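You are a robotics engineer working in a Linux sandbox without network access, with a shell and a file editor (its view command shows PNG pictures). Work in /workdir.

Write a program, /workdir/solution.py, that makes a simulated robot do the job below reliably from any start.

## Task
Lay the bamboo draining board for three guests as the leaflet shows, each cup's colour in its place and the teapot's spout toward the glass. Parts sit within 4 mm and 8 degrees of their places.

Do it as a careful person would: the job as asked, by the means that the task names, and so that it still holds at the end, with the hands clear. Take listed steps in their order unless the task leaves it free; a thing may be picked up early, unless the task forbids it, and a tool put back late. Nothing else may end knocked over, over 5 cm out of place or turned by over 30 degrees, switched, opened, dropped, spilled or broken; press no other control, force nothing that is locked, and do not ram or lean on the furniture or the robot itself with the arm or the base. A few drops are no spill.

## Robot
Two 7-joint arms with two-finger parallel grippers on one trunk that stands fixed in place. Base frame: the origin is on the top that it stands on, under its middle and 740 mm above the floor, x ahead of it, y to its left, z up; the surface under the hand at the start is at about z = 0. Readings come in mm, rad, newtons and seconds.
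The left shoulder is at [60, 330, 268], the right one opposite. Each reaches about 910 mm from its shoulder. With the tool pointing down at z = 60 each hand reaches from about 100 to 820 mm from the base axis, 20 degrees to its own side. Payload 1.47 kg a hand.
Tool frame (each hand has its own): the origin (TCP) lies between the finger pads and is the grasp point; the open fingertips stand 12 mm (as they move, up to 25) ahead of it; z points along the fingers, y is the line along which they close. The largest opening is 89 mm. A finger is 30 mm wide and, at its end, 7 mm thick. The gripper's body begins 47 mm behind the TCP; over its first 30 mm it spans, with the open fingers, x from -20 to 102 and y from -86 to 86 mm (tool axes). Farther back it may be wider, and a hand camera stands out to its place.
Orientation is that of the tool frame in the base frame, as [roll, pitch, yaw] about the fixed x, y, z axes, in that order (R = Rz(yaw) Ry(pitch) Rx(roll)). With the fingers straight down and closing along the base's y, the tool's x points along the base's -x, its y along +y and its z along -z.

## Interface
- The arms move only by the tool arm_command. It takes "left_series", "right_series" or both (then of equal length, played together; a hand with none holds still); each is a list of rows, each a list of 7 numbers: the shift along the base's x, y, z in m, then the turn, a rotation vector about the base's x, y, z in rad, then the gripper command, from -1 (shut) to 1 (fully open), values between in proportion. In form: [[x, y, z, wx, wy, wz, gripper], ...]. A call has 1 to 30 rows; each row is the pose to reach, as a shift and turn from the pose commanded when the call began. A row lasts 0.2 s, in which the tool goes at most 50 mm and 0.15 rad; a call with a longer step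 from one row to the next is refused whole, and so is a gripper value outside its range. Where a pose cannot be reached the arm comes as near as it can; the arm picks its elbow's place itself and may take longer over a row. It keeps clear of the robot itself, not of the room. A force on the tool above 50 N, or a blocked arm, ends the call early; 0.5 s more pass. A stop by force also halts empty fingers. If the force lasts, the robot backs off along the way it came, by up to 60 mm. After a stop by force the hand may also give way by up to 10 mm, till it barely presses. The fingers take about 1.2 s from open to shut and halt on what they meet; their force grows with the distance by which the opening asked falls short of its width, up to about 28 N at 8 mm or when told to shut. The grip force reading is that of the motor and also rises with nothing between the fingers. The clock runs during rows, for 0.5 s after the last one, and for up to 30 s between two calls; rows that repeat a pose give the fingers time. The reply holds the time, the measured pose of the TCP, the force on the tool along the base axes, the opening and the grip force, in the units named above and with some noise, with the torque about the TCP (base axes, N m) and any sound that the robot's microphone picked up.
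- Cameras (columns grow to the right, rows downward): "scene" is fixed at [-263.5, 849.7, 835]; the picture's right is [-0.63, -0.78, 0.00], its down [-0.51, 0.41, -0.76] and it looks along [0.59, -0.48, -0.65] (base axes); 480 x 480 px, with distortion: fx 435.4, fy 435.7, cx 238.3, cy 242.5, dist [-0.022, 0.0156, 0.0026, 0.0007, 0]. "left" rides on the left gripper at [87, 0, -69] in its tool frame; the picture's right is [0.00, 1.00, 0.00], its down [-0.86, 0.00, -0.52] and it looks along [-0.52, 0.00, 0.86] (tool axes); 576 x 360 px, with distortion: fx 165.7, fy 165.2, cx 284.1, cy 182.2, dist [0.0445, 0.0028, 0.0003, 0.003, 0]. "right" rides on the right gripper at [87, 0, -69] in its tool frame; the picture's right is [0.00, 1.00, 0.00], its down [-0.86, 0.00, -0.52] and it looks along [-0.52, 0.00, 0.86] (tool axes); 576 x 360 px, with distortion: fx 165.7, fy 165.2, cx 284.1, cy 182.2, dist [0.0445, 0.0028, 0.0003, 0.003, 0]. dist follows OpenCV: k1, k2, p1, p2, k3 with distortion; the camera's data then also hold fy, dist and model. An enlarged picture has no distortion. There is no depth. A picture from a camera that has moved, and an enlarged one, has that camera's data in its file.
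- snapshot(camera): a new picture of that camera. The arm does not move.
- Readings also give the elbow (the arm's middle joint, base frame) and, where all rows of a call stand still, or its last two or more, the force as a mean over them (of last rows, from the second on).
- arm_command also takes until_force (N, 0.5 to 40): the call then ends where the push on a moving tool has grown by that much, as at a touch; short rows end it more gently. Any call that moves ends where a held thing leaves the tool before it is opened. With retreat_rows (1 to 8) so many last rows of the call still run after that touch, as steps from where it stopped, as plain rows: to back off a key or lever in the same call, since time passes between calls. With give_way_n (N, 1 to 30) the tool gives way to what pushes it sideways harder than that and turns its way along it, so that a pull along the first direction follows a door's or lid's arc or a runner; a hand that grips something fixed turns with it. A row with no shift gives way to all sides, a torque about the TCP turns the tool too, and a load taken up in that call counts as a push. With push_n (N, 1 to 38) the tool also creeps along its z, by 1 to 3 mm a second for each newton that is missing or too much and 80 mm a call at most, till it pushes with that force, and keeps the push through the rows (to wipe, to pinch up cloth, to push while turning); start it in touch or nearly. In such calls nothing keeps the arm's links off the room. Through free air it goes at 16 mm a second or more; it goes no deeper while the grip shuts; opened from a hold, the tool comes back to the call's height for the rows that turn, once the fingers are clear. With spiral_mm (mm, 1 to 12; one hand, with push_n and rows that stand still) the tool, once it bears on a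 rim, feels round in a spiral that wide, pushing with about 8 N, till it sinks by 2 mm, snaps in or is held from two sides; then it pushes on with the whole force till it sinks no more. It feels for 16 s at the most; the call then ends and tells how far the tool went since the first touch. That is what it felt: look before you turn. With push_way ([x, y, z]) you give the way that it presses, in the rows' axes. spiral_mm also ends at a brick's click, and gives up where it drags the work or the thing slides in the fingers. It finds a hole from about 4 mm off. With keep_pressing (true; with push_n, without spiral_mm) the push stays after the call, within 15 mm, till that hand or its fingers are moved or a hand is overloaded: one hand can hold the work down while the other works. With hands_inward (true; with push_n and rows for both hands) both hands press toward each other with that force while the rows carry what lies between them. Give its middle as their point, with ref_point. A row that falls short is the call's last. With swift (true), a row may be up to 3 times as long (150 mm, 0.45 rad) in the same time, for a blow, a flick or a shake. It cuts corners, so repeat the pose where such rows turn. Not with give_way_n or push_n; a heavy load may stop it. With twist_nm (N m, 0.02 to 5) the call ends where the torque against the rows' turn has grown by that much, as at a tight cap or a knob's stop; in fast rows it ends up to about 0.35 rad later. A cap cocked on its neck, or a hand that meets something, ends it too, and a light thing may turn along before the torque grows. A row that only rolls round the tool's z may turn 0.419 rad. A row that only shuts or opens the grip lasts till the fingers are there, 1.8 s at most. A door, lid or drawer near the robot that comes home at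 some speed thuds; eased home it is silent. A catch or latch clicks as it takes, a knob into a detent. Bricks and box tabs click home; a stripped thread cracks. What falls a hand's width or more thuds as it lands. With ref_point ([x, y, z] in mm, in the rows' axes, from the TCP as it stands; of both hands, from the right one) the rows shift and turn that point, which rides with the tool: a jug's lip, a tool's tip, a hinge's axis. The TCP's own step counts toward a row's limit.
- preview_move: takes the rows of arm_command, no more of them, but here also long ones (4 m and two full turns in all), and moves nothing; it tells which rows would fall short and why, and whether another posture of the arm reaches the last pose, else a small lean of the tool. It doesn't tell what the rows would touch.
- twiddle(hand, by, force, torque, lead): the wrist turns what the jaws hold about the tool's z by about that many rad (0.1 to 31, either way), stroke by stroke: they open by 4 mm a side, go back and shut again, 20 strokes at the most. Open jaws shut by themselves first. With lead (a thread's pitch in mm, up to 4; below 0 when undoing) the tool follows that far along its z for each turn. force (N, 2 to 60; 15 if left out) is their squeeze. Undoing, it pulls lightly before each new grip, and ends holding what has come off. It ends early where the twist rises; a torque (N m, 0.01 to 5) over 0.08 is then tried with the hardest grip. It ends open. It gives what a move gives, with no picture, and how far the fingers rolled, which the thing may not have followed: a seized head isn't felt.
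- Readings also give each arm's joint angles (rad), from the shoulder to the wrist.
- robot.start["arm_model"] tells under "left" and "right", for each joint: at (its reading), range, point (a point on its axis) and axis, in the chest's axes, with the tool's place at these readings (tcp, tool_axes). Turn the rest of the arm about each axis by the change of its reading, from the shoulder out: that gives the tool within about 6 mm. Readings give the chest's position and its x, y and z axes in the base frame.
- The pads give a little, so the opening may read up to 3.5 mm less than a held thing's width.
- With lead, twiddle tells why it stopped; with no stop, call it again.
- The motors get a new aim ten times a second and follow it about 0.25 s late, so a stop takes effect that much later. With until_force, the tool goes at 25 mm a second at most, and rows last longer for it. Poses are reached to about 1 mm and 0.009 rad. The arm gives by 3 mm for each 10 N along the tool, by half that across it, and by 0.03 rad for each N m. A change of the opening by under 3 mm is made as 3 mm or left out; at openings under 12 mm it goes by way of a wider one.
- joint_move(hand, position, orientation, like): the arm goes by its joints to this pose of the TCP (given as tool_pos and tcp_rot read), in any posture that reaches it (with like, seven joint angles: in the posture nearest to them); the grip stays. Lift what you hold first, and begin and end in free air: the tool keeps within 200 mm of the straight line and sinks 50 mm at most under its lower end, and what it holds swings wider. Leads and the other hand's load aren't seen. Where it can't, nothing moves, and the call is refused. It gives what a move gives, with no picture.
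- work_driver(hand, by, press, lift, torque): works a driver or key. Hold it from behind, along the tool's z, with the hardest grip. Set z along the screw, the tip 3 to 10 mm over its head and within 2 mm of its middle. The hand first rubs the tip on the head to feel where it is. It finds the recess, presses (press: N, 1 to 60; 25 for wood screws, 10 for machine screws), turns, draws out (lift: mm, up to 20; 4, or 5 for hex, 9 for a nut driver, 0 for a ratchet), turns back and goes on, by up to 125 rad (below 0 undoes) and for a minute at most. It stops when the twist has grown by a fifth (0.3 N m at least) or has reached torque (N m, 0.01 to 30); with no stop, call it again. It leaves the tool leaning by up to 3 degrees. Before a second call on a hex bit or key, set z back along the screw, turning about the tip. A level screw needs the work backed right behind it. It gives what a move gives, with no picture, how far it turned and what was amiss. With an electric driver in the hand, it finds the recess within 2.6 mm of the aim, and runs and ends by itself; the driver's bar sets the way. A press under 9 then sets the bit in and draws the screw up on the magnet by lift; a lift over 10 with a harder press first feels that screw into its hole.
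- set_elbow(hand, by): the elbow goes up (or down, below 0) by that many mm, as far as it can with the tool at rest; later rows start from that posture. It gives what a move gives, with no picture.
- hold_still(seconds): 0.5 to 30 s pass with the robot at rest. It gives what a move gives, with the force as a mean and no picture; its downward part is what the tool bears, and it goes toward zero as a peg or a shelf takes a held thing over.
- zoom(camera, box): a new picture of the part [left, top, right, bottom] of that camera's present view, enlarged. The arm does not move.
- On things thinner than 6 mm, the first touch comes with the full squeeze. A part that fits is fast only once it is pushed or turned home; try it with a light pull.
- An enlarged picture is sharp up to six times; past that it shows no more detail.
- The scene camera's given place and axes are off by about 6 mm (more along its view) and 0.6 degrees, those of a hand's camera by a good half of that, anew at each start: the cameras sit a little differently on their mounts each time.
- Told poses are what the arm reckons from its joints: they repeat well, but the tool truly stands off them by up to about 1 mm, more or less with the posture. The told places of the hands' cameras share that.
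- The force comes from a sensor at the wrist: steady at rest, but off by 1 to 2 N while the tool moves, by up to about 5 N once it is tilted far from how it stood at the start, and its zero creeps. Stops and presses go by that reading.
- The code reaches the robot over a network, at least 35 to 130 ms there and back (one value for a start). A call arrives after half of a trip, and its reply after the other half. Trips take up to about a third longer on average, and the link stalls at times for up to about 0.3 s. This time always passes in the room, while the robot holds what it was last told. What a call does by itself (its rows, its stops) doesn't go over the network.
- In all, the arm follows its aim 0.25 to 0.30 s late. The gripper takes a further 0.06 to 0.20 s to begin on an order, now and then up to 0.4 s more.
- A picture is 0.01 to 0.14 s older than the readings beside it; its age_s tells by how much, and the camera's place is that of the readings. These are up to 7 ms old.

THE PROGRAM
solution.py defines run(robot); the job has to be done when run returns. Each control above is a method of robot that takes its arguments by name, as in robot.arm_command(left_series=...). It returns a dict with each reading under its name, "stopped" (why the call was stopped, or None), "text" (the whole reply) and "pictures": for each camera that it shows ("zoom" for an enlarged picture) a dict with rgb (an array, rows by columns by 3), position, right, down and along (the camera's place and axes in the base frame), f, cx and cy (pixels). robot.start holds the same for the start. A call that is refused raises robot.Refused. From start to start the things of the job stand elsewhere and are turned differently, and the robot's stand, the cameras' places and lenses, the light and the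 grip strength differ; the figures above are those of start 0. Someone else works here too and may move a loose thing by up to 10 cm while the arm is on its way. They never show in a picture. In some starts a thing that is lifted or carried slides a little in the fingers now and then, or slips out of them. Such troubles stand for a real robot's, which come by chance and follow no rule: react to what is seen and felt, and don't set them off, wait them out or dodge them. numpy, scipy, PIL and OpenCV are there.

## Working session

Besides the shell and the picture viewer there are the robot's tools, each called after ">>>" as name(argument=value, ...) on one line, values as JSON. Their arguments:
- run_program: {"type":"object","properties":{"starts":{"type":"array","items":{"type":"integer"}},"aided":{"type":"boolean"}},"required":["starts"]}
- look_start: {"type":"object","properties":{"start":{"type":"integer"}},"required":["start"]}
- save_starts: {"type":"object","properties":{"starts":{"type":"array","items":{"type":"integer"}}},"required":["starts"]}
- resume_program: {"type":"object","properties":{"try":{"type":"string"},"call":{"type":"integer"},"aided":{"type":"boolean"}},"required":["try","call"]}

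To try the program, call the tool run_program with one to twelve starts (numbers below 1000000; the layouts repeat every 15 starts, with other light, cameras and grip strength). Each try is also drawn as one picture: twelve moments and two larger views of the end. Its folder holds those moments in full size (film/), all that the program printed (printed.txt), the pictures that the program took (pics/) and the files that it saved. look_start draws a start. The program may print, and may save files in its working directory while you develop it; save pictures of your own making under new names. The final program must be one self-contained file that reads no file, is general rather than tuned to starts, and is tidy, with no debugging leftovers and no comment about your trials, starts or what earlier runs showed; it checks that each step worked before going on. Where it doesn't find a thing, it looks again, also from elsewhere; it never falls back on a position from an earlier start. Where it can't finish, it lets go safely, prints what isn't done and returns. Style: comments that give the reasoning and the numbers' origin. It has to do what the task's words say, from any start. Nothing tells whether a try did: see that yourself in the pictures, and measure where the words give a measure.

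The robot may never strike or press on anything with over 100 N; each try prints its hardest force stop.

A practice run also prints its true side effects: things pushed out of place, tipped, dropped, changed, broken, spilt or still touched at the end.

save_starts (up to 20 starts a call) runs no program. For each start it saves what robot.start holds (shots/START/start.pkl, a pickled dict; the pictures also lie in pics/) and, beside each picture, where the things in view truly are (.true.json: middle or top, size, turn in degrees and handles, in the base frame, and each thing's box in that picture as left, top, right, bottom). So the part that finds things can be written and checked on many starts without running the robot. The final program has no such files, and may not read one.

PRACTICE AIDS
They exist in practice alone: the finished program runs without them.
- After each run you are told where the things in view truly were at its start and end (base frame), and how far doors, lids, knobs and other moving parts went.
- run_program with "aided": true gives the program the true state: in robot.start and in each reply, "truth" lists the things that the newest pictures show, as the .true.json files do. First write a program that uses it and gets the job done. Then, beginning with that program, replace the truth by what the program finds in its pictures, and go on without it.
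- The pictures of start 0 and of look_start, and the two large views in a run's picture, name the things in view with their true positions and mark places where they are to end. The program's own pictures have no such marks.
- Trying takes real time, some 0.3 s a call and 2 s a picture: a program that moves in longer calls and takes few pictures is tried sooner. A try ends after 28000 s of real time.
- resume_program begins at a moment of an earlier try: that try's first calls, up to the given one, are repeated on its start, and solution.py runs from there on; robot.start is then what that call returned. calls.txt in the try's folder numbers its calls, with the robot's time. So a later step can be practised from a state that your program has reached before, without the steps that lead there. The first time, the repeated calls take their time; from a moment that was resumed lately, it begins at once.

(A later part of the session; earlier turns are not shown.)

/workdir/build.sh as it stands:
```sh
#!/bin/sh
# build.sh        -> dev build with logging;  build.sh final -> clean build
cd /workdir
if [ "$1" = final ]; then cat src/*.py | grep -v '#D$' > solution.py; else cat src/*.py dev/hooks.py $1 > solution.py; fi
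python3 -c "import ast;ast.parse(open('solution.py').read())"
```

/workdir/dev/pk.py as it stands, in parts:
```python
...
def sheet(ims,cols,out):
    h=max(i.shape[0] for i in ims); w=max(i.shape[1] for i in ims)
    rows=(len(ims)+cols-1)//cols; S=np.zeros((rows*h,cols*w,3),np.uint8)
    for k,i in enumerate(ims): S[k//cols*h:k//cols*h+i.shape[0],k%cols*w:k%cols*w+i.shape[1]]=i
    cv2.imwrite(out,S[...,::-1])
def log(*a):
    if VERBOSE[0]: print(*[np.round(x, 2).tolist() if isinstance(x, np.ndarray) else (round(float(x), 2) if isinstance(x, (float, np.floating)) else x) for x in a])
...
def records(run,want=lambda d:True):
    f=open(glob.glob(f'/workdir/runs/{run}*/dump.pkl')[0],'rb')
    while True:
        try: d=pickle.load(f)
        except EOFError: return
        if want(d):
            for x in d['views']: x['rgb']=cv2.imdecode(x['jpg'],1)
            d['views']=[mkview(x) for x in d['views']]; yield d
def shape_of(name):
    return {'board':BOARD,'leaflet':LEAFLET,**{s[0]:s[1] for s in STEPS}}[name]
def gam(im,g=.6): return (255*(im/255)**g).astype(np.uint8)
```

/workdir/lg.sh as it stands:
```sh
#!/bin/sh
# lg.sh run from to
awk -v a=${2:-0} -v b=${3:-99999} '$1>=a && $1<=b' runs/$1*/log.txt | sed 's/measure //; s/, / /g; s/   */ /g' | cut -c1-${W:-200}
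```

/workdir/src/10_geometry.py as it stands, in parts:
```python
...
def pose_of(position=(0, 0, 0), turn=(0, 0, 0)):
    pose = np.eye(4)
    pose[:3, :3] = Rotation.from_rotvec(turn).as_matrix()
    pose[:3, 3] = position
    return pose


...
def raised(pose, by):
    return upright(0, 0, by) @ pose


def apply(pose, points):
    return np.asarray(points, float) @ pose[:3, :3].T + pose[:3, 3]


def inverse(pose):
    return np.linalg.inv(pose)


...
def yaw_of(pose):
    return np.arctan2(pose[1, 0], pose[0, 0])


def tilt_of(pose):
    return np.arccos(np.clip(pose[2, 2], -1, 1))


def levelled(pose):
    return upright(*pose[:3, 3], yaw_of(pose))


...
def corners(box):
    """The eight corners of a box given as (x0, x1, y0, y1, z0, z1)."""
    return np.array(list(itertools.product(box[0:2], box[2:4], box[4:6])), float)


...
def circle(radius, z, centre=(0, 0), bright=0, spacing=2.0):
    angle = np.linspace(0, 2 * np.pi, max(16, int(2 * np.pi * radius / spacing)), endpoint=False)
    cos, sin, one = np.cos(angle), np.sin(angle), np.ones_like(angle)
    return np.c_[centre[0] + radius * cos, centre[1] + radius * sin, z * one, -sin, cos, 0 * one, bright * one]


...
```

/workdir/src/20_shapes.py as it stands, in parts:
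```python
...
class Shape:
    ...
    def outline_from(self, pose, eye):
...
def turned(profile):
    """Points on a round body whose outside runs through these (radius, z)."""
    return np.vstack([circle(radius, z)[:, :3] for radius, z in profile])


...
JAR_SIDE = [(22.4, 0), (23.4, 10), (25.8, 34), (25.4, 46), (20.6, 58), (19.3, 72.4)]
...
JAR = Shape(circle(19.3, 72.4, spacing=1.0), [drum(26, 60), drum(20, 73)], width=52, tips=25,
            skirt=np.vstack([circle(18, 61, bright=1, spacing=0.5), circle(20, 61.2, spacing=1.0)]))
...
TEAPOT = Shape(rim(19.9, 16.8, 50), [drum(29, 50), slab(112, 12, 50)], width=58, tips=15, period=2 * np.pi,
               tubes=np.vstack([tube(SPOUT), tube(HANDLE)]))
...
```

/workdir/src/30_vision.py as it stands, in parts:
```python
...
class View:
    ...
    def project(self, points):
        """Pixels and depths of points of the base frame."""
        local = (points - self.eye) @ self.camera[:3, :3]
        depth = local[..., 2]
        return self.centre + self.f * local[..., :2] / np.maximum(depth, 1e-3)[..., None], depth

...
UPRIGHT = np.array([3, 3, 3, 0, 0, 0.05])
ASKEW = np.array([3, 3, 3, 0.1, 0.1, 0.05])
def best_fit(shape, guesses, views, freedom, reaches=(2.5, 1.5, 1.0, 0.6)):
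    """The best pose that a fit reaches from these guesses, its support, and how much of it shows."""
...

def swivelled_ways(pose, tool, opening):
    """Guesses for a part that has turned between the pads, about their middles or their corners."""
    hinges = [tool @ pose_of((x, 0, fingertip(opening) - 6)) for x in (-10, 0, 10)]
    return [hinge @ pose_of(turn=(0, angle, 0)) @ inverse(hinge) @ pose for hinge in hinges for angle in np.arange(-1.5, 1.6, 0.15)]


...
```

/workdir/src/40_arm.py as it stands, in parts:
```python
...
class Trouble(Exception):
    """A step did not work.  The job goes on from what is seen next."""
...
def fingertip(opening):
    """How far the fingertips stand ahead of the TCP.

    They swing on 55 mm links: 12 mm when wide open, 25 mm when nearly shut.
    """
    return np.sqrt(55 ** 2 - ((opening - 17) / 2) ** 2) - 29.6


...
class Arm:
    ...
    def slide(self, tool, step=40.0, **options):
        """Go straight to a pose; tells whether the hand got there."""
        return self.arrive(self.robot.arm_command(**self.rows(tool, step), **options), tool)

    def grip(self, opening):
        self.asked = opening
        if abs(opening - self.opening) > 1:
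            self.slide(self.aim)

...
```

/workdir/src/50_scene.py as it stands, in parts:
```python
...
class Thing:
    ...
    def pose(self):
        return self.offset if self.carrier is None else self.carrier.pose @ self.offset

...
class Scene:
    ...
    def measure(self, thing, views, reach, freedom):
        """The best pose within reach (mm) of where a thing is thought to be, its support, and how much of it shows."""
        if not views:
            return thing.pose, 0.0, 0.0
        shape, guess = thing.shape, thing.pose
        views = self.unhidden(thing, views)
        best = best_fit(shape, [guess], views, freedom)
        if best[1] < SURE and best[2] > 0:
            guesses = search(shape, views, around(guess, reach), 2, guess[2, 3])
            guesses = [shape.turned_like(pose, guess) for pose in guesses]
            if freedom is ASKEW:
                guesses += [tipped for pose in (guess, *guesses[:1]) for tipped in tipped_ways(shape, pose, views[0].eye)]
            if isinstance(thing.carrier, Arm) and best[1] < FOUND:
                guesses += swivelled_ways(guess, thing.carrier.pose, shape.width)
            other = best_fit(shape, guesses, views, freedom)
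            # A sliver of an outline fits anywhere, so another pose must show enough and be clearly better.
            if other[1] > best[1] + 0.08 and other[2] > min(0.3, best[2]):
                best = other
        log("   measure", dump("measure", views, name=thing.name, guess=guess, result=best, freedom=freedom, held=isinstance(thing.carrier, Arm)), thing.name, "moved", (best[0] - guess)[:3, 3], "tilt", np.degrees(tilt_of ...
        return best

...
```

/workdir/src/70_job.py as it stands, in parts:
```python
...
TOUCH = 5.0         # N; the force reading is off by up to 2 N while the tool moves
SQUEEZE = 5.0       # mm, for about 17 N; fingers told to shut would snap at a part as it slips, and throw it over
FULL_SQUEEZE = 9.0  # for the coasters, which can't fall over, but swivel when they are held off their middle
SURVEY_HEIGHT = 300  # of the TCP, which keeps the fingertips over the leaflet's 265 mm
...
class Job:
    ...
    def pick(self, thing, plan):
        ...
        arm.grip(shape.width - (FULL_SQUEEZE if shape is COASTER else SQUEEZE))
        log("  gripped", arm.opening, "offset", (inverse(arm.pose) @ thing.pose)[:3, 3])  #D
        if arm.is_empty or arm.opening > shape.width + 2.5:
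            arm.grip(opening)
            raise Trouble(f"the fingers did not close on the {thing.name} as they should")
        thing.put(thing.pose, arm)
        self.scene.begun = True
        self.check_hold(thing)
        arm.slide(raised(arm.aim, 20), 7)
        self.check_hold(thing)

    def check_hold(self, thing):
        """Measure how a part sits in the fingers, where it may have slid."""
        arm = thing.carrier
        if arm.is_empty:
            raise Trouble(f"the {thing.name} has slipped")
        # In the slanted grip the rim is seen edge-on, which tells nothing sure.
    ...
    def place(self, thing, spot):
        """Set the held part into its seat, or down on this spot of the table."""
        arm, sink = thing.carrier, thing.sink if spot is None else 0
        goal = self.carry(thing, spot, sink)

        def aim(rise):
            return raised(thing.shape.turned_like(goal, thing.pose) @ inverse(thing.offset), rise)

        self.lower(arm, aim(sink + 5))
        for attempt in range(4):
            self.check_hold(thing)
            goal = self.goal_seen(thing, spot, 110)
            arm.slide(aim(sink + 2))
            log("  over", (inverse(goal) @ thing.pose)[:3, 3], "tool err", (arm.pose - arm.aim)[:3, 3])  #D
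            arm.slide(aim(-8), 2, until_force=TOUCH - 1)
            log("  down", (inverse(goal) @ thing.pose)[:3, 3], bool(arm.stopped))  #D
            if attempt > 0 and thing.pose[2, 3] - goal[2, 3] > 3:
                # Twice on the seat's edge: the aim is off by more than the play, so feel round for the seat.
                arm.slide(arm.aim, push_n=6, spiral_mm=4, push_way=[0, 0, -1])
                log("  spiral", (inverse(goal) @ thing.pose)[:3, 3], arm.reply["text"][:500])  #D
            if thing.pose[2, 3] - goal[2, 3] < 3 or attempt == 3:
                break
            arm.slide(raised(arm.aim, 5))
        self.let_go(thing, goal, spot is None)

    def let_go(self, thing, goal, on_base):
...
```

```bash
cd /workdir; cat dev/pk.py dev/v1.py dev/hooks.py; cat dev/s2.py; python3 dev/s2.py 021 | tail -30
```

```text
import pickle, numpy as np, cv2, sys
sys.path.insert(0,'/workdir')
import glob
_ns={}
exec(''.join(open(f).read() for f in sorted(glob.glob('/workdir/src/*.py'))),globals())
def mkview(d):
    pic=dict(rgb=d['rgb'],position=d['told'][:3,3],right=d['told'][:3,0],down=d['told'][:3,1],along=d['told'][:3,2],f=d['f'],cx=d['centre'][0],cy=d['centre'][1])
    v=View(pic,d['tool'],88.9,inverse(d['told'])@d['camera'])
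    v.free=np.unpackbits(d['free'])[:v.free.size].reshape(v.free.shape)
    return v
def loadpk(p):
    d=pickle.load(open(p,'rb')); d['views']=[mkview(x) for x in d['views']]; return d
def draw(v,outs,scale=2,mask=True):
    im=cv2.resize(v.rgb,None,fx=scale,fy=scale,interpolation=cv2.INTER_CUBIC).copy()
    if mask:
        m=cv2.resize(v.free,None,fx=scale,fy=scale,interpolation=cv2.INTER_NEAREST)
        e=cv2.morphologyEx(m,cv2.MORPH_GRADIENT,np.ones((2,2),np.uint8))>0; im[e]=(255,0,255)
    for o in outs:
        px,d=v.project(o[:,:3])
        for p in px[d>5]:
            cv2.circle(im,tuple(np.round(((p+.5)*scale-.5)*16).astype(int)),16,(0,255,0),-1,cv2.LINE_AA,4)
    return im
def sheet(ims,cols,out):
    h=max(i.shape[0] for i in ims); w=max(i.shape[1] for i in ims)
    rows=(len(ims)+cols-1)//cols; S=np.zeros((rows*h,cols*w,3),np.uint8)
    for k,i in enumerate(ims): S[k//cols*h:k//cols*h+i.shape[0],k%cols*w:k%cols*w+i.shape[1]]=i
    cv2.imwrite(out,S[...,::-1])
def log(*a):
    if VERBOSE[0]: print(*[np.round(x, 2).tolist() if isinstance(x, np.ndarray) else (round(float(x), 2) if isinstance(x, (float, np.floating)) else x) for x in a])
VERBOSE=[True]
def dump(*a,**k): return 0
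def true_error(*a): return ''
def records(run,want=lambda d:True):
    f=open(glob.glob(f'/workdir/runs/{run}*/dump.pkl')[0],'rb')
    while True:
        try: d=pickle.load(f)
        except EOFError: return
        if want(d):
            for x in d['views']: x['rgb']=cv2.imdecode(x['jpg'],1)
            d['views']=[mkview(x) for x in d['views']]; yield d
def shape_of(name):
    return {'board':BOARD,'leaflet':LEAFLET,**{s[0]:s[1] for s in STEPS}}[name]
def gam(im,g=.6): return (255*(im/255)**g).astype(np.uint8)
# v1.py run n,n,.. [cols] : draw dumped measures (red: guess, green: result)
import sys; sys.path.insert(0,'/workdir/dev')
from pk import *
def show(d,v,poses,scale=1):
    im=cv2.resize(gam(v.rgb,.7),None,fx=scale,fy=scale,interpolation=cv2.INTER_CUBIC)
    m=cv2.resize(v.free,None,fx=scale,fy=scale,interpolation=cv2.INTER_NEAREST)
    im[cv2.morphologyEx(m,cv2.MORPH_GRADIENT,np.ones((2,2),np.uint8))>0]=(255,0,255)
    for p,c in poses:
        px,z=v.project(shape_of(d['name']).outline_from(p,v.eye)[::2,:3])
        for q in px[z>5]: cv2.circle(im,tuple(np.round(((q+.5)*scale-.5)*16).astype(int)),14,c,-1,cv2.LINE_AA,4)
    cv2.putText(im,f"{d['n']}",(5,18),0,.6,(255,255,0),1)
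    return im
if __name__=='__main__':
    ims=[]
    for a in sys.argv[1:]:
        run,ns=a.split(':'); ns=[int(n) for n in ns.split(',')]
        for d in records(run,lambda d:d['n'] in ns):
            for v in d['views'][:9]:
                if v.shows(shape_of(d['name']).outline_from(d['result'][0],v.eye)[:,:3]).any() or len(d['views'])==1:
                    ims.append(show(d,v,[(d['guess'],(255,0,0)),(d['result'][0],(0,255,0))]))
    sheet(ims[:9],3,'/tmp/m.png')

import pickle as _pk, time as _tm, os as _os
_LOG = open('log.txt', 'w')
_S = dict(n=0, truth=None, t=0.0)
def log(*a):
    print(f"{_S['t']:6.1f}", *[np.round(x, 2).tolist() if isinstance(x, np.ndarray) else (round(float(x), 2) if isinstance(x, (float, np.floating)) else x) for x in a], file=_LOG); _LOG.flush()
def _pack(views):
    return [dict(jpg=cv2.imencode('.jpg', v.rgb, [cv2.IMWRITE_JPEG_QUALITY, 97, cv2.IMWRITE_JPEG_SAMPLING_FACTOR, cv2.IMWRITE_JPEG_SAMPLING_FACTOR_444])[1], tool=v.tool, told=v.told, camera=v.camera, f=v.f, centre=v.centre, free=np.packbits(v.free)) for v in views]
_DUMP = open('dump.pkl', 'wb')
def dump(kind, views, **extra):
    _S['n'] += 1
    _pk.dump(dict(kind=kind, n=_S['n'], t=_S['t'], views=_pack(views), truth=_S['truth'], **extra), _DUMP); _DUMP.flush()
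    return _S['n']
def true_error(thing, pose):
    if not _S['truth']: return ''
    c = apply(pose, (0, 0, thing.shape.height / 2)); key = thing.name.split()[-1]
    T = [t for t in _S['truth'] if key in t['name']]
    if not T: return ''
    t = min(T, key=lambda t: np.linalg.norm(c - t['centre']))
    return 'err %s ttilt %s' % (np.round(c - t['centre'], 1).tolist(), t.get('tilt'))
class _Spy:
    def __init__(self, robot): self._r = robot
    def __getattr__(self, name):
        f = getattr(self._r, name)
        if name in ('start', 'Refused'): return f
        def call(**k):
            try: r = f(**k)
            except self._r.Refused as e:
                log('REFUSED', name, str(e)[:300], {a: np.round(b, 2).tolist() for a, b in k.items() if a in ('position', 'orientation')}); raise
            _S['t'] = r.get('time_s', _S['t'])
            if r.get('truth'): _S['truth'] = r['truth']['things'] if isinstance(r['truth'], dict) else r['truth']
            if name != 'zoom' and name != 'preview_move':
                if r.get('stopped') and 'as much as was asked' not in r['stopped']: log('STOPPED', name, r['stopped'][:300])
                for l in r['text'].splitlines():
                    if 'sound' in l.lower() or 'heard' in l.lower(): log('SOUND', l[:200])
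            if name == 'preview_move' and 'every row is in reach' not in r['text']: log('PREVIEW', r['text'][:400])
            return r
        return call
_run = run
def run(robot):
    t0 = _tm.time()
    try: _run(_Spy(robot))
    finally: log('real', _tm.time() - t0, 'cpu', _tm.process_time())
import re,sys,glob,numpy as np
for a in sys.argv[1:]:
    R=[]
    for f in sorted(glob.glob(f'/workdir/runs/{a}*/log.txt')):
        L=open(f).read().splitlines(); last={}; name=None
        for i,l in enumerate(L):
            m=re.match(r'\s*[\d.]+ (.*) plan ([\d.]+) (\w+) \[(.*?)\] (.*)',l)
            if m: name,arm,spot=m[1],m[3],m[5]; att=0
            m=re.search(r'measure \d+ (.*) moved .*sup ([\d.-]+) seen ([\d.]+) err (\[.*?\])',l)
            if m: last[m[1]]=np.array(eval(m[4]))
            m=re.search(r'  over (\[.*?\]) tool err (\[.*?\])',l)
            if m and spot=='None':
                d=re.search(r'down (\[.*?\])',L[i+1])
                if not d: continue
                d=np.array(eval(d[1])); rel=last[name]-last['board']
                R.append((f[14:26],l.split()[0],name,arm,att,rel,d,np.array(eval(m[2])))); att+=1
    first=[r for r in R if r[4]==0]
    bad=[r for r in first if r[6][2]>3]
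    print(a,len(first),'edge',len(bad),'rel rms',np.sqrt(np.mean([r[5]**2 for r in first],0)).round(2),'mean',np.mean([r[5] for r in first],0).round(2),'down xy rms',np.sqrt(np.mean([r[6][:2]**2 for r in first],0)).round(2),'z ok mean',np.mean([r[6][2] for r in first if r[6][2]<3]).round(2))
    for r in bad: print('   ',r[0],r[1],r[2],r[3],'rel',r[5].round(1),'down',r[6])
021 120 edge 6 rel rms [0.65 0.63 0.89] mean [ 0.   -0.15  0.73] down xy rms [0.41 0.39] z ok mean 0.34
    021_start120 248.0 glass right rel [-0.2 -0.3  0.3] down [-0.01  0.44  5.09]
    021_start122 376.4 green cups' coaster left rel [ 0.5 -0.1  0.8] down [ 0.51 -0.1   5.64]
    021_start128 170.5 leaf jar left rel [ 0.9 -1.   1.1] down [0.29 0.27 3.39]
    021_start133 451.0 green cups' coaster right rel [ 0.2 -0.3  0.4] down [0.11 0.5  6.56]
    021_start133 661.3 green aroma cup left rel [-1.6  1.4 -0.5] down [-0.19 -0.6   3.55]
    021_start134 184.4 leaf jar left rel [ 1.6 -1.1  1. ] down [0.95 0.26 3.98]
```

```bash
cd /workdir; python3 dev/v1.py 021_start134:52,53; grep -n -E "TROUBLE|spiral" runs/021*/log.txt | cut -c1-220
```

```text
runs/021_start122/log.txt:205: 398.2   spiral [-1.65, 0.63, 0.16] time_s: 398.2
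runs/021_start128/log.txt:57: 181.6   spiral [-0.6, -0.59, -17.25] time_s: 181.6
runs/021_start128/log.txt:76: 184.5 TROUBLE (move) the leaf jar is not where it was
runs/021_start128/log.txt:77: 184.5 TROUBLE the leaf jar is not where it was
runs/021_start129/log.txt:43: 171.2 TROUBLE (move) the leaf jar is not where it was
runs/021_start129/log.txt:44: 171.2 TROUBLE the leaf jar is not where it was
runs/021_start129/log.txt:211: 460.2 TROUBLE (move) the green cups' coaster has slipped
runs/021_start129/log.txt:240: 509.4 TROUBLE the green cups' coaster has slipped
runs/021_start133/log.txt:143: 345.7 TROUBLE (move) the sieve is not where it was
runs/021_start133/log.txt:144: 345.7 TROUBLE the sieve is not where it was
runs/021_start133/log.txt:225: 461.9   spiral [1.72, -2.81, 0.65] time_s: 461.9
runs/021_start133/log.txt:304: 557.5 TROUBLE (move) the green aroma cup has slipped
runs/021_start133/log.txt:337: 623.3 TROUBLE the green aroma cup has slipped
runs/021_start134/log.txt:37: 155.0 TROUBLE (move) the leaf jar is not where it was
runs/021_start134/log.txt:38: 155.0 TROUBLE the leaf jar is not where it was
runs/021_start134/log.txt:67: 195.9   spiral [0.48, 0.02, -8.89] time_s: 195.9
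runs/021_start134/log.txt:144: 312.0 TROUBLE (move) the left hand has no room to set the teapot down
runs/021_start134/log.txt:164: 384.2 TROUBLE the left hand has no room to set the teapot down
runs/021_start145/log.txt:284: 534.4 TROUBLE (move) the green aroma cup has slipped
runs/021_start145/log.txt:317: 597.4 TROUBLE the green aroma cup has slipped
```

View /tmp/m.png

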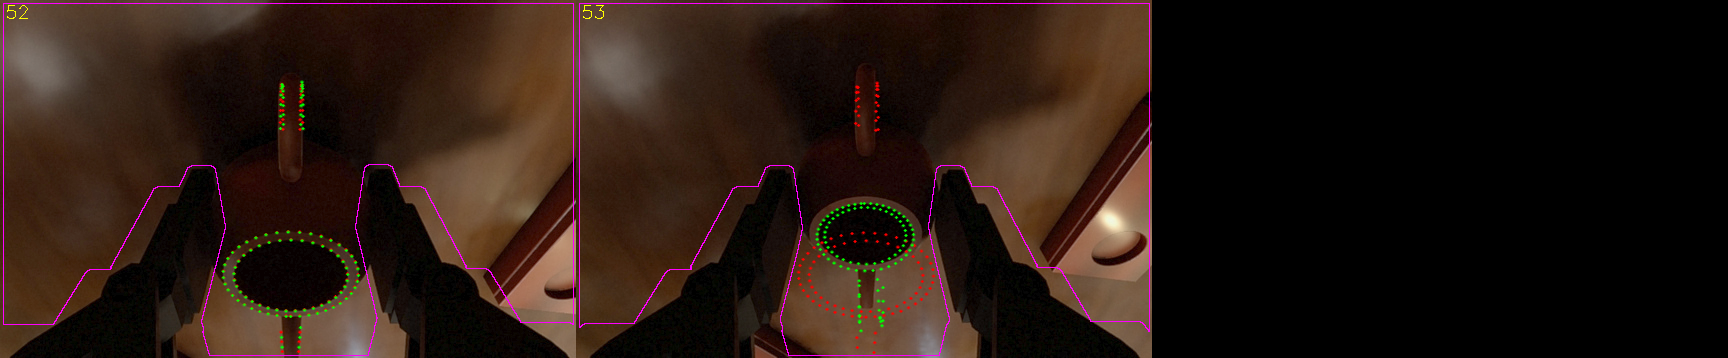

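```bash
cd /workdir; W=190 ./lg.sh 021_start134 270 330; echo; W=190 ./lg.sh 021_start134 160 205
```

```text
 271.8 47 board moved [0.04 -0.46 -0.03] tilt 0.0 yaw -0.06 sup 0.96 seen 0.27 err [-0.1 -0.1 -0.0] ttilt 0
 271.8 48 glass moved [-0.38 0.3 -1.28] tilt 0.89 yaw 0.0 sup 0.76 seen 1.0 err [0.1 0.4 0.6] ttilt 1
 271.8 left [-0.92 0.21 0.0] home True
 271.8 teapot plan 0.23 left [376.3 0.96 36.44 0.52 0.0] None
 271.8 travel right [[484.36 0.88 151.8 -0.1 0.47] [330.0 -0.9 450.0 0.0 0.0]]
 282.4 travel left [[330.0 0.9 450.0 0.0 0.0] [376.3 0.96 131.44 0.52 0.0]]
 288.5 49 teapot moved [-0.06 0.13 0.0] tilt 0.0 yaw 0.12 sup 0.85 seen 1.0 err [1.2 -1.5 -0.0] ttilt 0
 291.9 50 teapot moved [-0.3 0.04 -0.14] tilt 0.0 yaw -0.31 sup 0.79 seen 1.0 err [0.9 -1.5 -0.1] ttilt 0
 295.1 51 teapot moved [0.2 0.26 0.11] tilt 0.0 yaw -0.13 sup 0.78 seen 1.0 err [1.1 -1.2 -0.0] ttilt 0
 297.9 gripped 58.1 offset [0.79 0.56 36.53]
 297.9 52 teapot moved [0.32 0.32 0.38] tilt 0.33 yaw 0.01 sup 0.78 seen 1.0 err [1.3 -0.9 0.3] ttilt 0
 297.9 hold 58.1 [1.14 0.84 36.15]
 312.0 53 teapot moved [2.64 32.46 11.04] tilt 83.76 yaw -15.99 sup 0.45 seen 1.0 err [1.9 9.4 8.2] ttilt 3
 312.0 hold 56.4 [33.66 0.39 24.98]
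 312.0 TROUBLE (move) the left hand has no room to set the teapot down
 312.0 travel left [[376.24 0.96 131.29 0.52 0.0] [400.2 0.96 150.0 0.0 0.0]]

 162.8 11 leaf jar moved [0.11 -0.32 0.5] tilt 0.0 yaw 0.0 sup 0.92 seen 1.0 err [-0.9 -0.7 0.0] ttilt 0
 166.1 12 leaf jar moved [0.17 -0.42 -0.61] tilt 0.0 yaw 0.0 sup 0.74 seen 1.0 err [-0.7 -1.1 -0.6] ttilt 0
 167.7 gripped 48.3 offset [0.69 0.01 48.01]
 167.7 13 leaf jar moved [0.95 0.25 0.87] tilt 0.31 yaw -0.0 sup 0.73 seen 0.85 err [0.1 -0.9 0.3] ttilt 0
 167.7 hold 48.3 [0.95 -0.94 47.14]
 169.8 14 leaf jar moved [-0.2 -0.76 -0.06] tilt 0.11 yaw -0.0 sup 0.75 seen 0.83 err [-0.2 -1.3 0.1] ttilt 0
 169.8 hold 48.3 [1.51 -0.39 47.21]
 169.8 travel left [[588.38 -0.96 128.05 -0.09 0.0] [309.94 -0.17 142.2 -0.09 -0.0]]
 178.3 15 leaf jar moved [0.05 -0.68 -0.33] tilt 0.41 yaw -0.0 sup 0.78 seen 0.83 err [1.4 -0.7 0.1] ttilt 0
 178.3 hold 48.3 [1.73 0.26 47.54]
 178.3 16 board moved [1.03 0.32 -0.2] tilt 0.0 yaw -0.3 sup 0.96 seen 0.48 err [0.4 -0.1 -0.7] ttilt 0
 178.3 17 board moved [0.09 0.05 0.0] tilt 0.0 yaw -0.03 sup 0.96 seen 0.67 err [0.5 -0.1 -0.7] ttilt 0
 182.3 18 leaf jar moved [0.51 -1.14 0.29] tilt 0.98 yaw -0.01 sup 0.71 seen 0.82 err [2.1 -1.3 0.4] ttilt 0
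 182.3 hold 48.3 [2.52 1.22 47.25]
 182.3 19 board moved [0.02 -0.1 0.05] tilt 0.0 yaw 0.0 sup 0.97 seen 0.33 err [0.5 -0.2 -0.6] ttilt 0
 184.4 over [0.16 -0.32 7.78] tool err [-0.23 -0.01 -0.22]
 186.1 down [0.95 0.26 3.98] True
 186.9 20 leaf jar moved [-0.89 0.98 0.19] tilt 2.31 yaw 0.01 sup 0.75 seen 0.8 err [1.7 -1.3 0.4] ttilt 3
 186.9 hold 48.3 [1.41 0.51 47.07]
 186.9 21 board moved [-0.13 0.24 -0.05] tilt 0.0 yaw -0.01 sup 0.97 seen 0.32 err [0.3 0.0 -0.7] ttilt 0
 188.9 over [-0.78 -0.17 8.11] tool err [-0.36 0.48 0.11]
 190.3 down [-0.59 0.1 5.51] True
 195.9 STOPPED arm_command stopped in row 1 (left hand): it sank and bears again or is held from two sides; the commanded pose is now the measured one
 195.9 spiral [0.48 0.02 -8.89] time_s: 195.9
 199.0 22 board moved [-0.18 0.16 -0.08] tilt 0.0 yaw 0.01 sup 0.97 seen 0.43 err [0.2 0.2 -0.8] ttilt 0
 199.0 23 leaf jar moved [-1.27 2.57 8.06] tilt 0.97 yaw -0.0 sup 0.78 seen 1.0 err [-0.5 0.6 -1.6] ttilt 0
 199.0 left [-2.08 -1.26 0.0] home True
 199.0 pot rest plan 0.0 left [352.93 0.23 29.44 0.03 0.0] None
 199.0 travel left [[310.34 -0.17 144.44 -0.11 -0.03] [352.93 0.23 144.44 0.03 0.0]]
```

```bash
cd /workdir; cat > dev/h1.py <<'EOF'
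# held measures: compare ways of fitting
import sys; sys.path.insert(0,'/workdir/dev')
from pk import *
import os
runs=sorted(os.path.basename(p) for p in glob.glob('/workdir/runs/021_*'))
key=sys.argv[1]
for run in runs:
    prev=None
    print(run)
    for d in records(run,lambda d:d['kind']=='measure' and d.get('held') and key in d['name']):
        shape=shape_of(d['name']); v=d['views']; tool=v[0].tool
        g=d['guess']; r=d['result']
        lev=levelled(g)
        a=best_fit(shape,[lev],v,UPRIGHT); b=best_fit(shape,[lev],v,ASKEW); c=best_fit(shape,[b[0]],v,ASKEW); c=best_fit(shape,[c[0]],v,ASKEW)
        T=[t for t in d['truth'] if key.split()[-1] in t['name']]
        t=min(T,key=lambda t:np.linalg.norm(apply(g,(0,0,shape.height/2))-t['centre'])) if T else {}
        f=lambda r:'%s t%.1f s%.2f'%((inverse(tool)@r[0])[:3,3].round(1),np.degrees(tilt_of(r[0])),r[1])
        print('  ',d['n'],'| was',f(r),'| up',f(a),'| ask',f(b),'| ask3',f(c),'| ttilt',t.get('tilt'))
EOF
python3 dev/h1.py jar
```

```text
021_start120
   7 | was [-0.1  0.7 48.1] t0.2 s0.61 | up [ 0.3  0.8 48. ] t0.0 s0.58 | ask [-0.3  0.7 48.2] t0.3 s0.58 | ask3 [-0.4  0.7 48.2] t0.3 s0.58 | ttilt 0
   8 | was [ 0.2  1.2 48. ] t0.1 s0.62 | up [ 0.4  1.3 48. ] t0.0 s0.60 | ask [ 0.   1.2 48.1] t0.2 s0.60 | ask3 [ 0.   1.2 48.1] t0.2 s0.60 | ttilt 0
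   9 | was [-0.1  1.7 48.5] t0.8 s0.71 | up [-0.9  1.  48.6] t0.0 s0.69 | ask [-0.1  1.7 48.5] t0.7 s0.69 | ask3 [-0.1  1.7 48.5] t0.7 s0.69 | ttilt 0
   14 | was [ 0.6  1.4 48. ] t0.1 s0.73 | up [ 0.4  1.4 48. ] t0.0 s0.71 | ask [ 0.5  1.5 48. ] t0.1 s0.71 | ask3 [ 0.6  1.5 48. ] t0.1 s0.71 | ttilt 0
021_start122
   6 | was [ 0.6 -0.8 47.2] t0.2 s0.79 | up [ 0.5 -0.6 47.2] t0.0 s0.79 | ask [ 0.6 -0.9 47.2] t0.2 s0.78 | ask3 [ 0.6 -0.9 47.2] t0.2 s0.78 | ttilt 0
   7 | was [ 0.8 -0.7 47.4] t0.1 s0.80 | up [ 0.7 -0.6 47.5] t0.0 s0.80 | ask [ 0.8 -0.7 47.4] t0.1 s0.79 | ask3 [ 0.8 -0.7 47.4] t0.1 s0.79 | ttilt 0
   8 | was [ 0.9 -0.6 47.2] t0.4 s0.73 | up [ 1.5 -0.3 47. ] t0.0 s0.73 | ask [ 0.9 -0.6 47.1] t0.4 s0.73 | ask3 [ 0.9 -0.6 47.1] t0.4 s0.73 | ttilt 0
   12 | was [ 0.7  0.  47.3] t0.6 s0.77 | up [ 0.8 -0.8 47.3] t0.0 s0.76 | ask [ 0.8  0.  47.3] t0.6 s0.76 | ask3 [ 0.7  0.  47.3] t0.6 s0.76 | ttilt 0
021_start127
   8 | was [ 0.9 -0.  47.5] t1.3 s0.62 | up [ 0.8  1.6 47.9] t0.0 s0.62 | ask [ 0.9 -0.  47.5] t1.3 s0.61 | ask3 [ 0.9 -0.  47.5] t1.3 s0.61 | ttilt 0
   9 | was [ 1.5  1.5 47.8] t0.2 s0.70 | up [ 1.2  1.5 47.9] t0.0 s0.69 | ask [ 1.5  1.5 47.8] t0.2 s0.69 | ask3 [ 1.5  1.5 47.8] t0.2 s0.69 | ttilt 0
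   10 | was [ 1.3 -0.3 48. ] t0.4 s0.65 | up [ 1.   0.1 48.1] t0.0 s0.64 | ask [ 1.3 -0.3 48. ] t0.4 s0.64 | ask3 [ 1.3 -0.3 48. ] t0.4 s0.64 | ttilt 0
   13 | was [ 1.5  0.6 48.2] t0.4 s0.62 | up [ 1.1  0.3 48.2] t0.0 s0.63 | ask [ 1.5  0.6 48.2] t0.4 s0.61 | ask3 [ 1.5  0.6 48.2] t0.4 s0.61 | ttilt 0
021_start128
   7 | was [ 1.7  1.  47.8] t0.6 s0.66 | up [ 0.9  1.  47.8] t0.0 s0.64 | ask [ 1.8  1.  47.8] t0.6 s0.65 | ask3 [ 1.8  1.  47.8] t0.6 s0.65 | ttilt 0
   8 | was [ 1.5  1.5 47.5] t0.7 s0.68 | up [ 0.3  1.2 47.7] t0.0 s0.66 | ask [ 1.5  1.7 47.5] t0.7 s0.68 | ask3 [ 1.5  1.5 47.5] t0.7 s0.68 | ttilt 0
   9 | was [ 1.9  1.1 48.2] t0.4 s0.72 | up [ 1.4  1.1 48.2] t0.0 s0.72 | ask [ 1.9  1.1 48.2] t0.4 s0.72 | ask3 [ 1.9  1.1 48.2] t0.4 s0.72 | ttilt 1
   13 | was [ 1.8  1.3 47.8] t0.3 s0.74 | up [ 2.2  1.4 47.8] t0.0 s0.74 | ask [ 1.8  1.3 47.8] t0.3 s0.74 | ask3 [ 1.8  1.3 47.8] t0.3 s0.74 | ttilt 1
   15 | was [ 2.2  0.9 46.9] t1.3 s0.74 | up [ 3.3  1.8 47.4] t0.0 s0.68 | ask [ 2.3  0.9 46.9] t1.3 s0.73 | ask3 [ 2.3  1.  46.9] t1.3 s0.73 | ttilt 2
021_start129
   11 | was [ 1.   1.1 48.1] t0.6 s0.67 | up [ 0.1  0.8 48.2] t0.0 s0.64 | ask [ 1.   1.1 48.1] t0.6 s0.66 | ask3 [ 1.   1.1 48.1] t0.6 s0.66 | ttilt 0
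   12 | was [ 1.   0.6 48. ] t0.4 s0.69 | up [ 0.4  0.5 48.1] t0.0 s0.68 | ask [ 0.9  0.6 48. ] t0.3 s0.69 | ask3 [ 0.9  0.6 48. ] t0.3 s0.69 | ttilt 0
   13 | was [-0.8  0.1 48.1] t4.5 s0.68 | up [ 6.7  0.7 47.1] t0.0 s0.44 | ask [-0.8  0.1 48.1] t4.5 s0.67 | ask3 [-0.8  0.1 48.1] t4.5 s0.67 | ttilt 5
   16 | was [-0.7  0.  48.4] t0.4 s0.68 | up [-0.3 -0.4 48.3] t0.0 s0.67 | ask [-0.7  0.  48.4] t0.4 s0.67 | ask3 [-0.7  0.  48.4] t0.4 s0.67 | ttilt 1
021_start133
   5 | was [ 0.3 -0.1 47.5] t0.0 s0.79 | up [ 0.3 -0.1 47.5] t0.0 s0.78 | ask [ 0.2 -0.2 47.5] t0.1 s0.78 | ask3 [ 0.2 -0.2 47.6] t0.1 s0.78 | ttilt 0
   6 | was [ 0.5 -0.8 48. ] t0.3 s0.75 | up [ 0.3 -0.5 48. ] t0.0 s0.73 | ask [ 0.6 -0.8 47.9] t0.3 s0.73 | ask3 [ 0.6 -0.8 47.9] t0.3 s0.73 | ttilt 0
   7 | was [ 1.1 -0.7 47.6] t0.1 s0.74 | up [ 1.2 -0.9 47.6] t0.0 s0.73 | ask [ 1.1 -0.7 47.6] t0.1 s0.73 | ask3 [ 1.1 -0.7 47.6] t0.1 s0.73 | ttilt 1
   10 | was [ 1.3 -0.7 47.3] t0.3 s0.70 | up [ 1.4 -1.1 47.2] t0.0 s0.69 | ask [ 1.3 -0.7 47.3] t0.3 s0.69 | ask3 [ 1.3 -0.7 47.3] t0.3 s0.69 | ttilt 1
021_start134
   13 | was [ 0.9 -0.9 47.1] t0.3 s0.73 | up [ 0.8 -0.5 47.2] t0.0 s0.72 | ask [ 0.9 -1.  47.1] t0.3 s0.71 | ask3 [ 1.  -1.  47.1] t0.4 s0.71 | ttilt 0
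   14 | was [ 1.5 -0.4 47.2] t0.1 s0.75 | up [ 1.3 -0.4 47.3] t0.0 s0.74 | ask [ 1.5 -0.3 47.2] t0.1 s0.74 | ask3 [ 1.6 -0.3 47.2] t0.1 s0.74 | ttilt 0
   15 | was [ 1.7  0.3 47.5] t0.4 s0.78 | up [ 2.1 -0.3 47.4] t0.0 s0.76 | ask [ 1.7  0.3 47.6] t0.4 s0.77 | ask3 [ 1.7  0.3 47.6] t0.4 s0.77 | ttilt 0
   18 | was [ 2.5  1.2 47.2] t1.0 s0.71 | up [ 1.9 -0.1 47.5] t0.0 s0.71 | ask [ 2.5  1.2 47.2] t1.0 s0.70 | ask3 [ 2.5  1.2 47.2] t1.0 s0.70 | ttilt 0
   20 | was [ 1.4  0.5 47.1] t2.3 s0.75 | up [ 6.2  1.8 45.5] t0.0 s0.62 | ask [ 1.4  0.5 47.1] t2.3 s0.74 | ask3 [ 1.4  0.5 47.1] t2.3 s0.74 | ttilt 3
021_start145
   8 | was [ 1.5  0.8 48. ] t0.5 s0.72 | up [ 0.7  0.8 48.1] t0.0 s0.70 | ask [ 1.5  0.8 48. ] t0.5 s0.71 | ask3 [ 1.5  0.8 48. ] t0.5 s0.71 | ttilt 0
   9 | was [ 1.7  1.2 48.2] t0.7 s0.76 | up [ 0.5  1.  48.4] t0.0 s0.73 | ask [ 1.7  1.2 48.2] t0.7 s0.75 | ask3 [ 1.7  1.2 48.2] t0.7 s0.75 | ttilt 0
   10 | was [ 0.6  0.8 48.7] t1.8 s0.64 | up [ 2.4  2.3 48.9] t0.0 s0.54 | ask [ 0.6  0.8 48.7] t1.8 s0.63 | ask3 [ 0.6  0.8 48.7] t1.8 s0.63 | ttilt 2
   14 | was [ 0.2  0.9 48.4] t0.0 s0.65 | up [ 0.2  0.9 48.4] t0.0 s0.64 | ask [ 0.1  0.9 48.4] t0.0 s0.64 | ask3 [ 0.1  0.9 48.4] t0.0 s0.64 | ttilt 0
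```

```bash
cd /workdir; cat > dev/h2.py <<'EOF'
import sys; sys.path.insert(0,'/workdir/dev')
from pk import *
ims=[]
for a in sys.argv[1:]:
    run,ns=a.split(':'); ns=[int(n) for n in ns.split(',')]
    for d in records(run,lambda d:d['n'] in ns):
        v=d['views'][0]; p=d['result'][0]; sh=shape_of(d['name'])
        sk=Shape(sh.edges,sh.body,skirt=sh.skirt,skin=turned(JAR_SIDE))
        im=cv2.resize(gam(v.rgb,.6),None,fx=1.6,fy=1.6,interpolation=cv2.INTER_CUBIC)
        px,z=v.project(sk.outline_from(p,v.eye)[::4,:3])
        for q in px: cv2.circle(im,tuple(np.round(((q+.5)*1.6-.5)*16).astype(int)),14,(0,255,0),-1,cv2.LINE_AA,4)
        ims.append(im[:,150:770])
sheet(ims,3,'/tmp/m.png')
EOF
python3 dev/h2.py 021_start134:13,18 021_start128:8,13 021_start127:8,9
```

```text
(no output)
```

View /tmp/m.png

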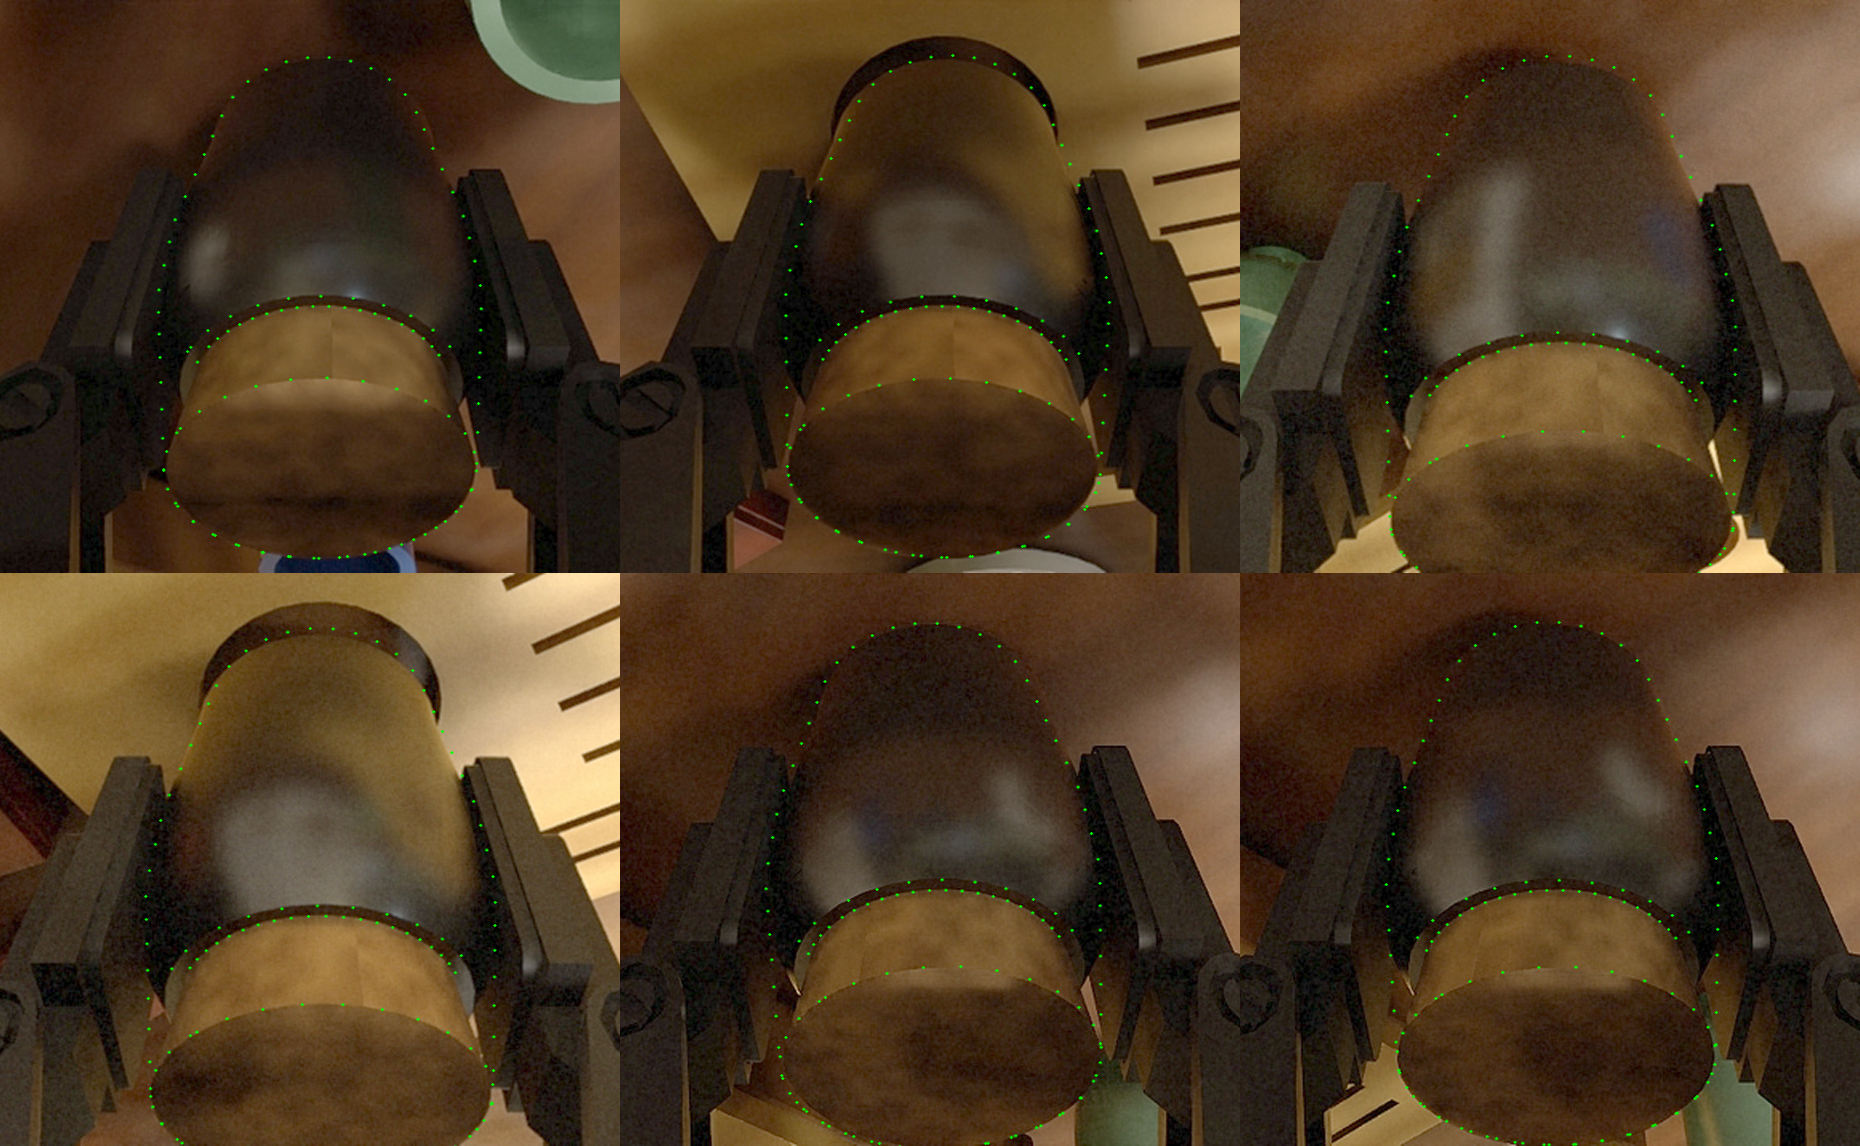

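```bash
cd /workdir; cat > dev/h3.py <<'EOF'
import sys; sys.path.insert(0,'/workdir/dev')
from pk import *
import os
runs=sorted(os.path.basename(p) for p in glob.glob('/workdir/runs/02[01]_*'))
D=[]
for run in runs:
    for d in records(run,lambda d:d['kind']=='measure' and 'jar' in d['name']):
        T=[t for t in d['truth'] if 'jar' in t['name']]
        if T and T[0].get('tilt',0)==0 and d['result'][1]>0.45: D.append((run,d,T[0]))
print(len(D))
def variant(r,z,sp): return Shape(JAR.edges,JAR.body,width=52,tips=25,skirt=np.vstack([JAR.skirt,circle(r,z,spacing=sp)]))
for label,shape in [('old',JAR)]+[(f'{r} {z} {sp}',variant(r,z,sp)) for r,z,sp in [(22.4,0,1),(22.4,0,.5),(22,0,1),(22.8,0,1),(21.6,0,1)]]:
    H=[];F=[]
    for run,d,t in D:
        if len(d['views'])!=1: continue
        v=d['views']; r=best_fit(shape,[d['result'][0]],v,d['freedom'])
        loc=inverse(v[0].tool)@r[0]
        if d['held'] and v[0].tool[2,2]<-.99:
            ax=(inverse(v[0].tool)[:3,:3]@r[0][:3,2])
            H.append([*loc[:3,3],np.degrees(ax[0]),np.degrees(ax[1]),r[1]])
        elif not d['held']: F.append(r[1])
    H=np.array(H); print(label,len(H),'mean',H.mean(0).round(2),'sd',H.std(0).round(2),'free sup',np.mean(F).round(2),np.min(F).round(2))
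EOF
python3 dev/h3.py
```

```text
139
old 47 mean [ 1.1   0.66 47.73 -0.31 -0.07  0.68] sd [0.81 1.12 0.4  0.38 0.43 0.07] free sup 0.78 0.51
22.4 0 1 47 mean [ 6.300e-01  5.800e-01  4.787e+01 -1.000e-01 -2.000e-02  6.200e-01] sd [0.79 0.9  0.36 0.34 0.31 0.06] free sup 0.7 0.49
22.4 0 0.5 47 mean [ 4.500e-01  6.100e-01  4.785e+01  4.000e-02 -4.000e-02  5.800e-01] sd [0.83 0.88 0.47 0.36 0.27 0.07] free sup 0.65 0.47
22 0 1 47 mean [ 9.100e-01  6.000e-01  4.779e+01 -2.300e-01 -4.000e-02  6.200e-01] sd [0.77 0.92 0.38 0.32 0.33 0.06] free sup 0.7 0.49
22.8 0 1 47 mean [3.800e-01 5.300e-01 4.794e+01 3.000e-02 2.000e-02 6.100e-01] sd [0.86 0.91 0.35 0.44 0.31 0.06] free sup 0.71 0.48
21.6 0 1 47 mean [ 1.22  0.65 47.7  -0.37 -0.07  0.62] sd [0.76 0.98 0.4  0.31 0.37 0.06] free sup 0.69 0.47
```

```bash
cd /workdir; python3 - <<'EOF'
import sys; sys.path.insert(0,'dev'); from ed import sub
sub('30_vision.py', [('''def swivelled_ways(pose, tool, opening):
    """Guesses for a part that has turned between the pads, about their middles or their corners."""
    hinges = [tool @ pose_of((x, 0, fingertip(opening) - 6)) for x in (-10, 0, 10)]
    return [hinge @ pose_of(turn=(0, angle, 0)) @ inverse(hinge) @ pose for hinge in hinges for angle in np.arange(-1.5, 1.6, 0.15)]
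''','''def slid_ways(pose):
    """Guesses for a part that has sunk between the pads, or has been pushed up between them."""
    return [raised(pose, rise) for rise in range(-27, 21, 3)]


def swivelled_ways(pose, tool, opening):
    """Guesses for a part that has turned between the pads, about their middles or their corners."""
    hinges = [tool @ pose_of((x, 0, fingertip(opening) - 6)) for x in (-10, 0, 10)]
    return [hinge @ pose_of(turn=(0, angle, 0)) @ inverse(hinge) @ pose for hinge in hinges for angle in np.arange(-1.5, 1.6, 0.15)]
''')])
sub('50_scene.py', [('''                guesses += swivelled_ways(guess, thing.carrier.pose, shape.width)''','''                guesses += slid_ways(guess) + swivelled_ways(guess, thing.carrier.pose, shape.width)''')])
sub('70_job.py', [('''                arm.slide(arm.aim, push_n=6, spiral_mm=4, push_way=[0, 0, -1])
''','''                arm.grip(thing.shape.width - FULL_SQUEEZE)
                arm.slide(arm.aim, push_n=6, spiral_mm=4, push_way=[0, 0, -1])
'''),('''                log("  spiral", (inverse(goal) @ thing.pose)[:3, 3], arm.reply["text"][:500])  #D
''','''                log("  spiral", (inverse(goal) @ thing.pose)[:3, 3], arm.reply["text"][:500])  #D
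                self.check_hold(thing)
'''),('''FULL_SQUEEZE = 9.0  # for the coasters, which can't fall over, but swivel when they are held off their middle''','''FULL_SQUEEZE = 9.0  # for pressing on a part, and for the coasters: they can't fall over, but swivel when held off their middle''')])
EOF
cat > dev/h4.py <<'EOF'
import sys,time; sys.path.insert(0,'/workdir/dev')
from pk import *
for d in records('021_start134',lambda d:d['n']==53):
    sh=TEAPOT; v=d['views']; g=d['guess']
    t=time.time(); r=best_fit(sh,slid_ways(g),v,ASKEW); print((r[0]-g)[:3,3],np.degrees(tilt_of(r[0])),np.degrees(yaw_of(r[0])-yaw_of(g)),r[1:],time.time()-t)
    print(apply(r[0],(0,0,25)),[t for t in d['truth'] if 'teapot' in t['name']])
EOF
python3 dev/h4.py
```

```text
[  0.25299406  -0.94523195 -19.3968851 ] 3.4641890317450366 0.12292100243214785 (np.float64(0.7261828709498873), 1.0) 2.1097347736358643
[277.4216293  636.35350636  26.00353269] [{'name': 'small clay teapot', 'centre': [276.0, 637.0, 26.0], 'size': [111.0, 58.0, 50.0], 'yaw': -95.0, 'tilt': 3, 'foot_top_z': [-2.0, 55.0]}]
```

```bash
cd /workdir; python3 - <<'EOF'
import sys; sys.path.insert(0,'dev'); from ed import sub
sub('70_job.py', [('''        arm.slide(raised(arm.aim, 20), 7)
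        self.check_hold(thing)
''','''        arm.slide(raised(arm.aim, 20), 7)
        self.check_hold(thing)
        if thing.pose[2, 3] < planned[2, 3] + 10:
            # Half of the lift went into sliding, so the pads have lost its widest place: better to grip afresh.
            arm.slide(raised(arm.aim, -20), 2, until_force=TOUCH)
            self.let_go(thing, planned, False)
            raise Trouble(f"the {thing.name} has slid in the fingers")
''')])
EOF
./build.sh
```

```text
(no output)
```

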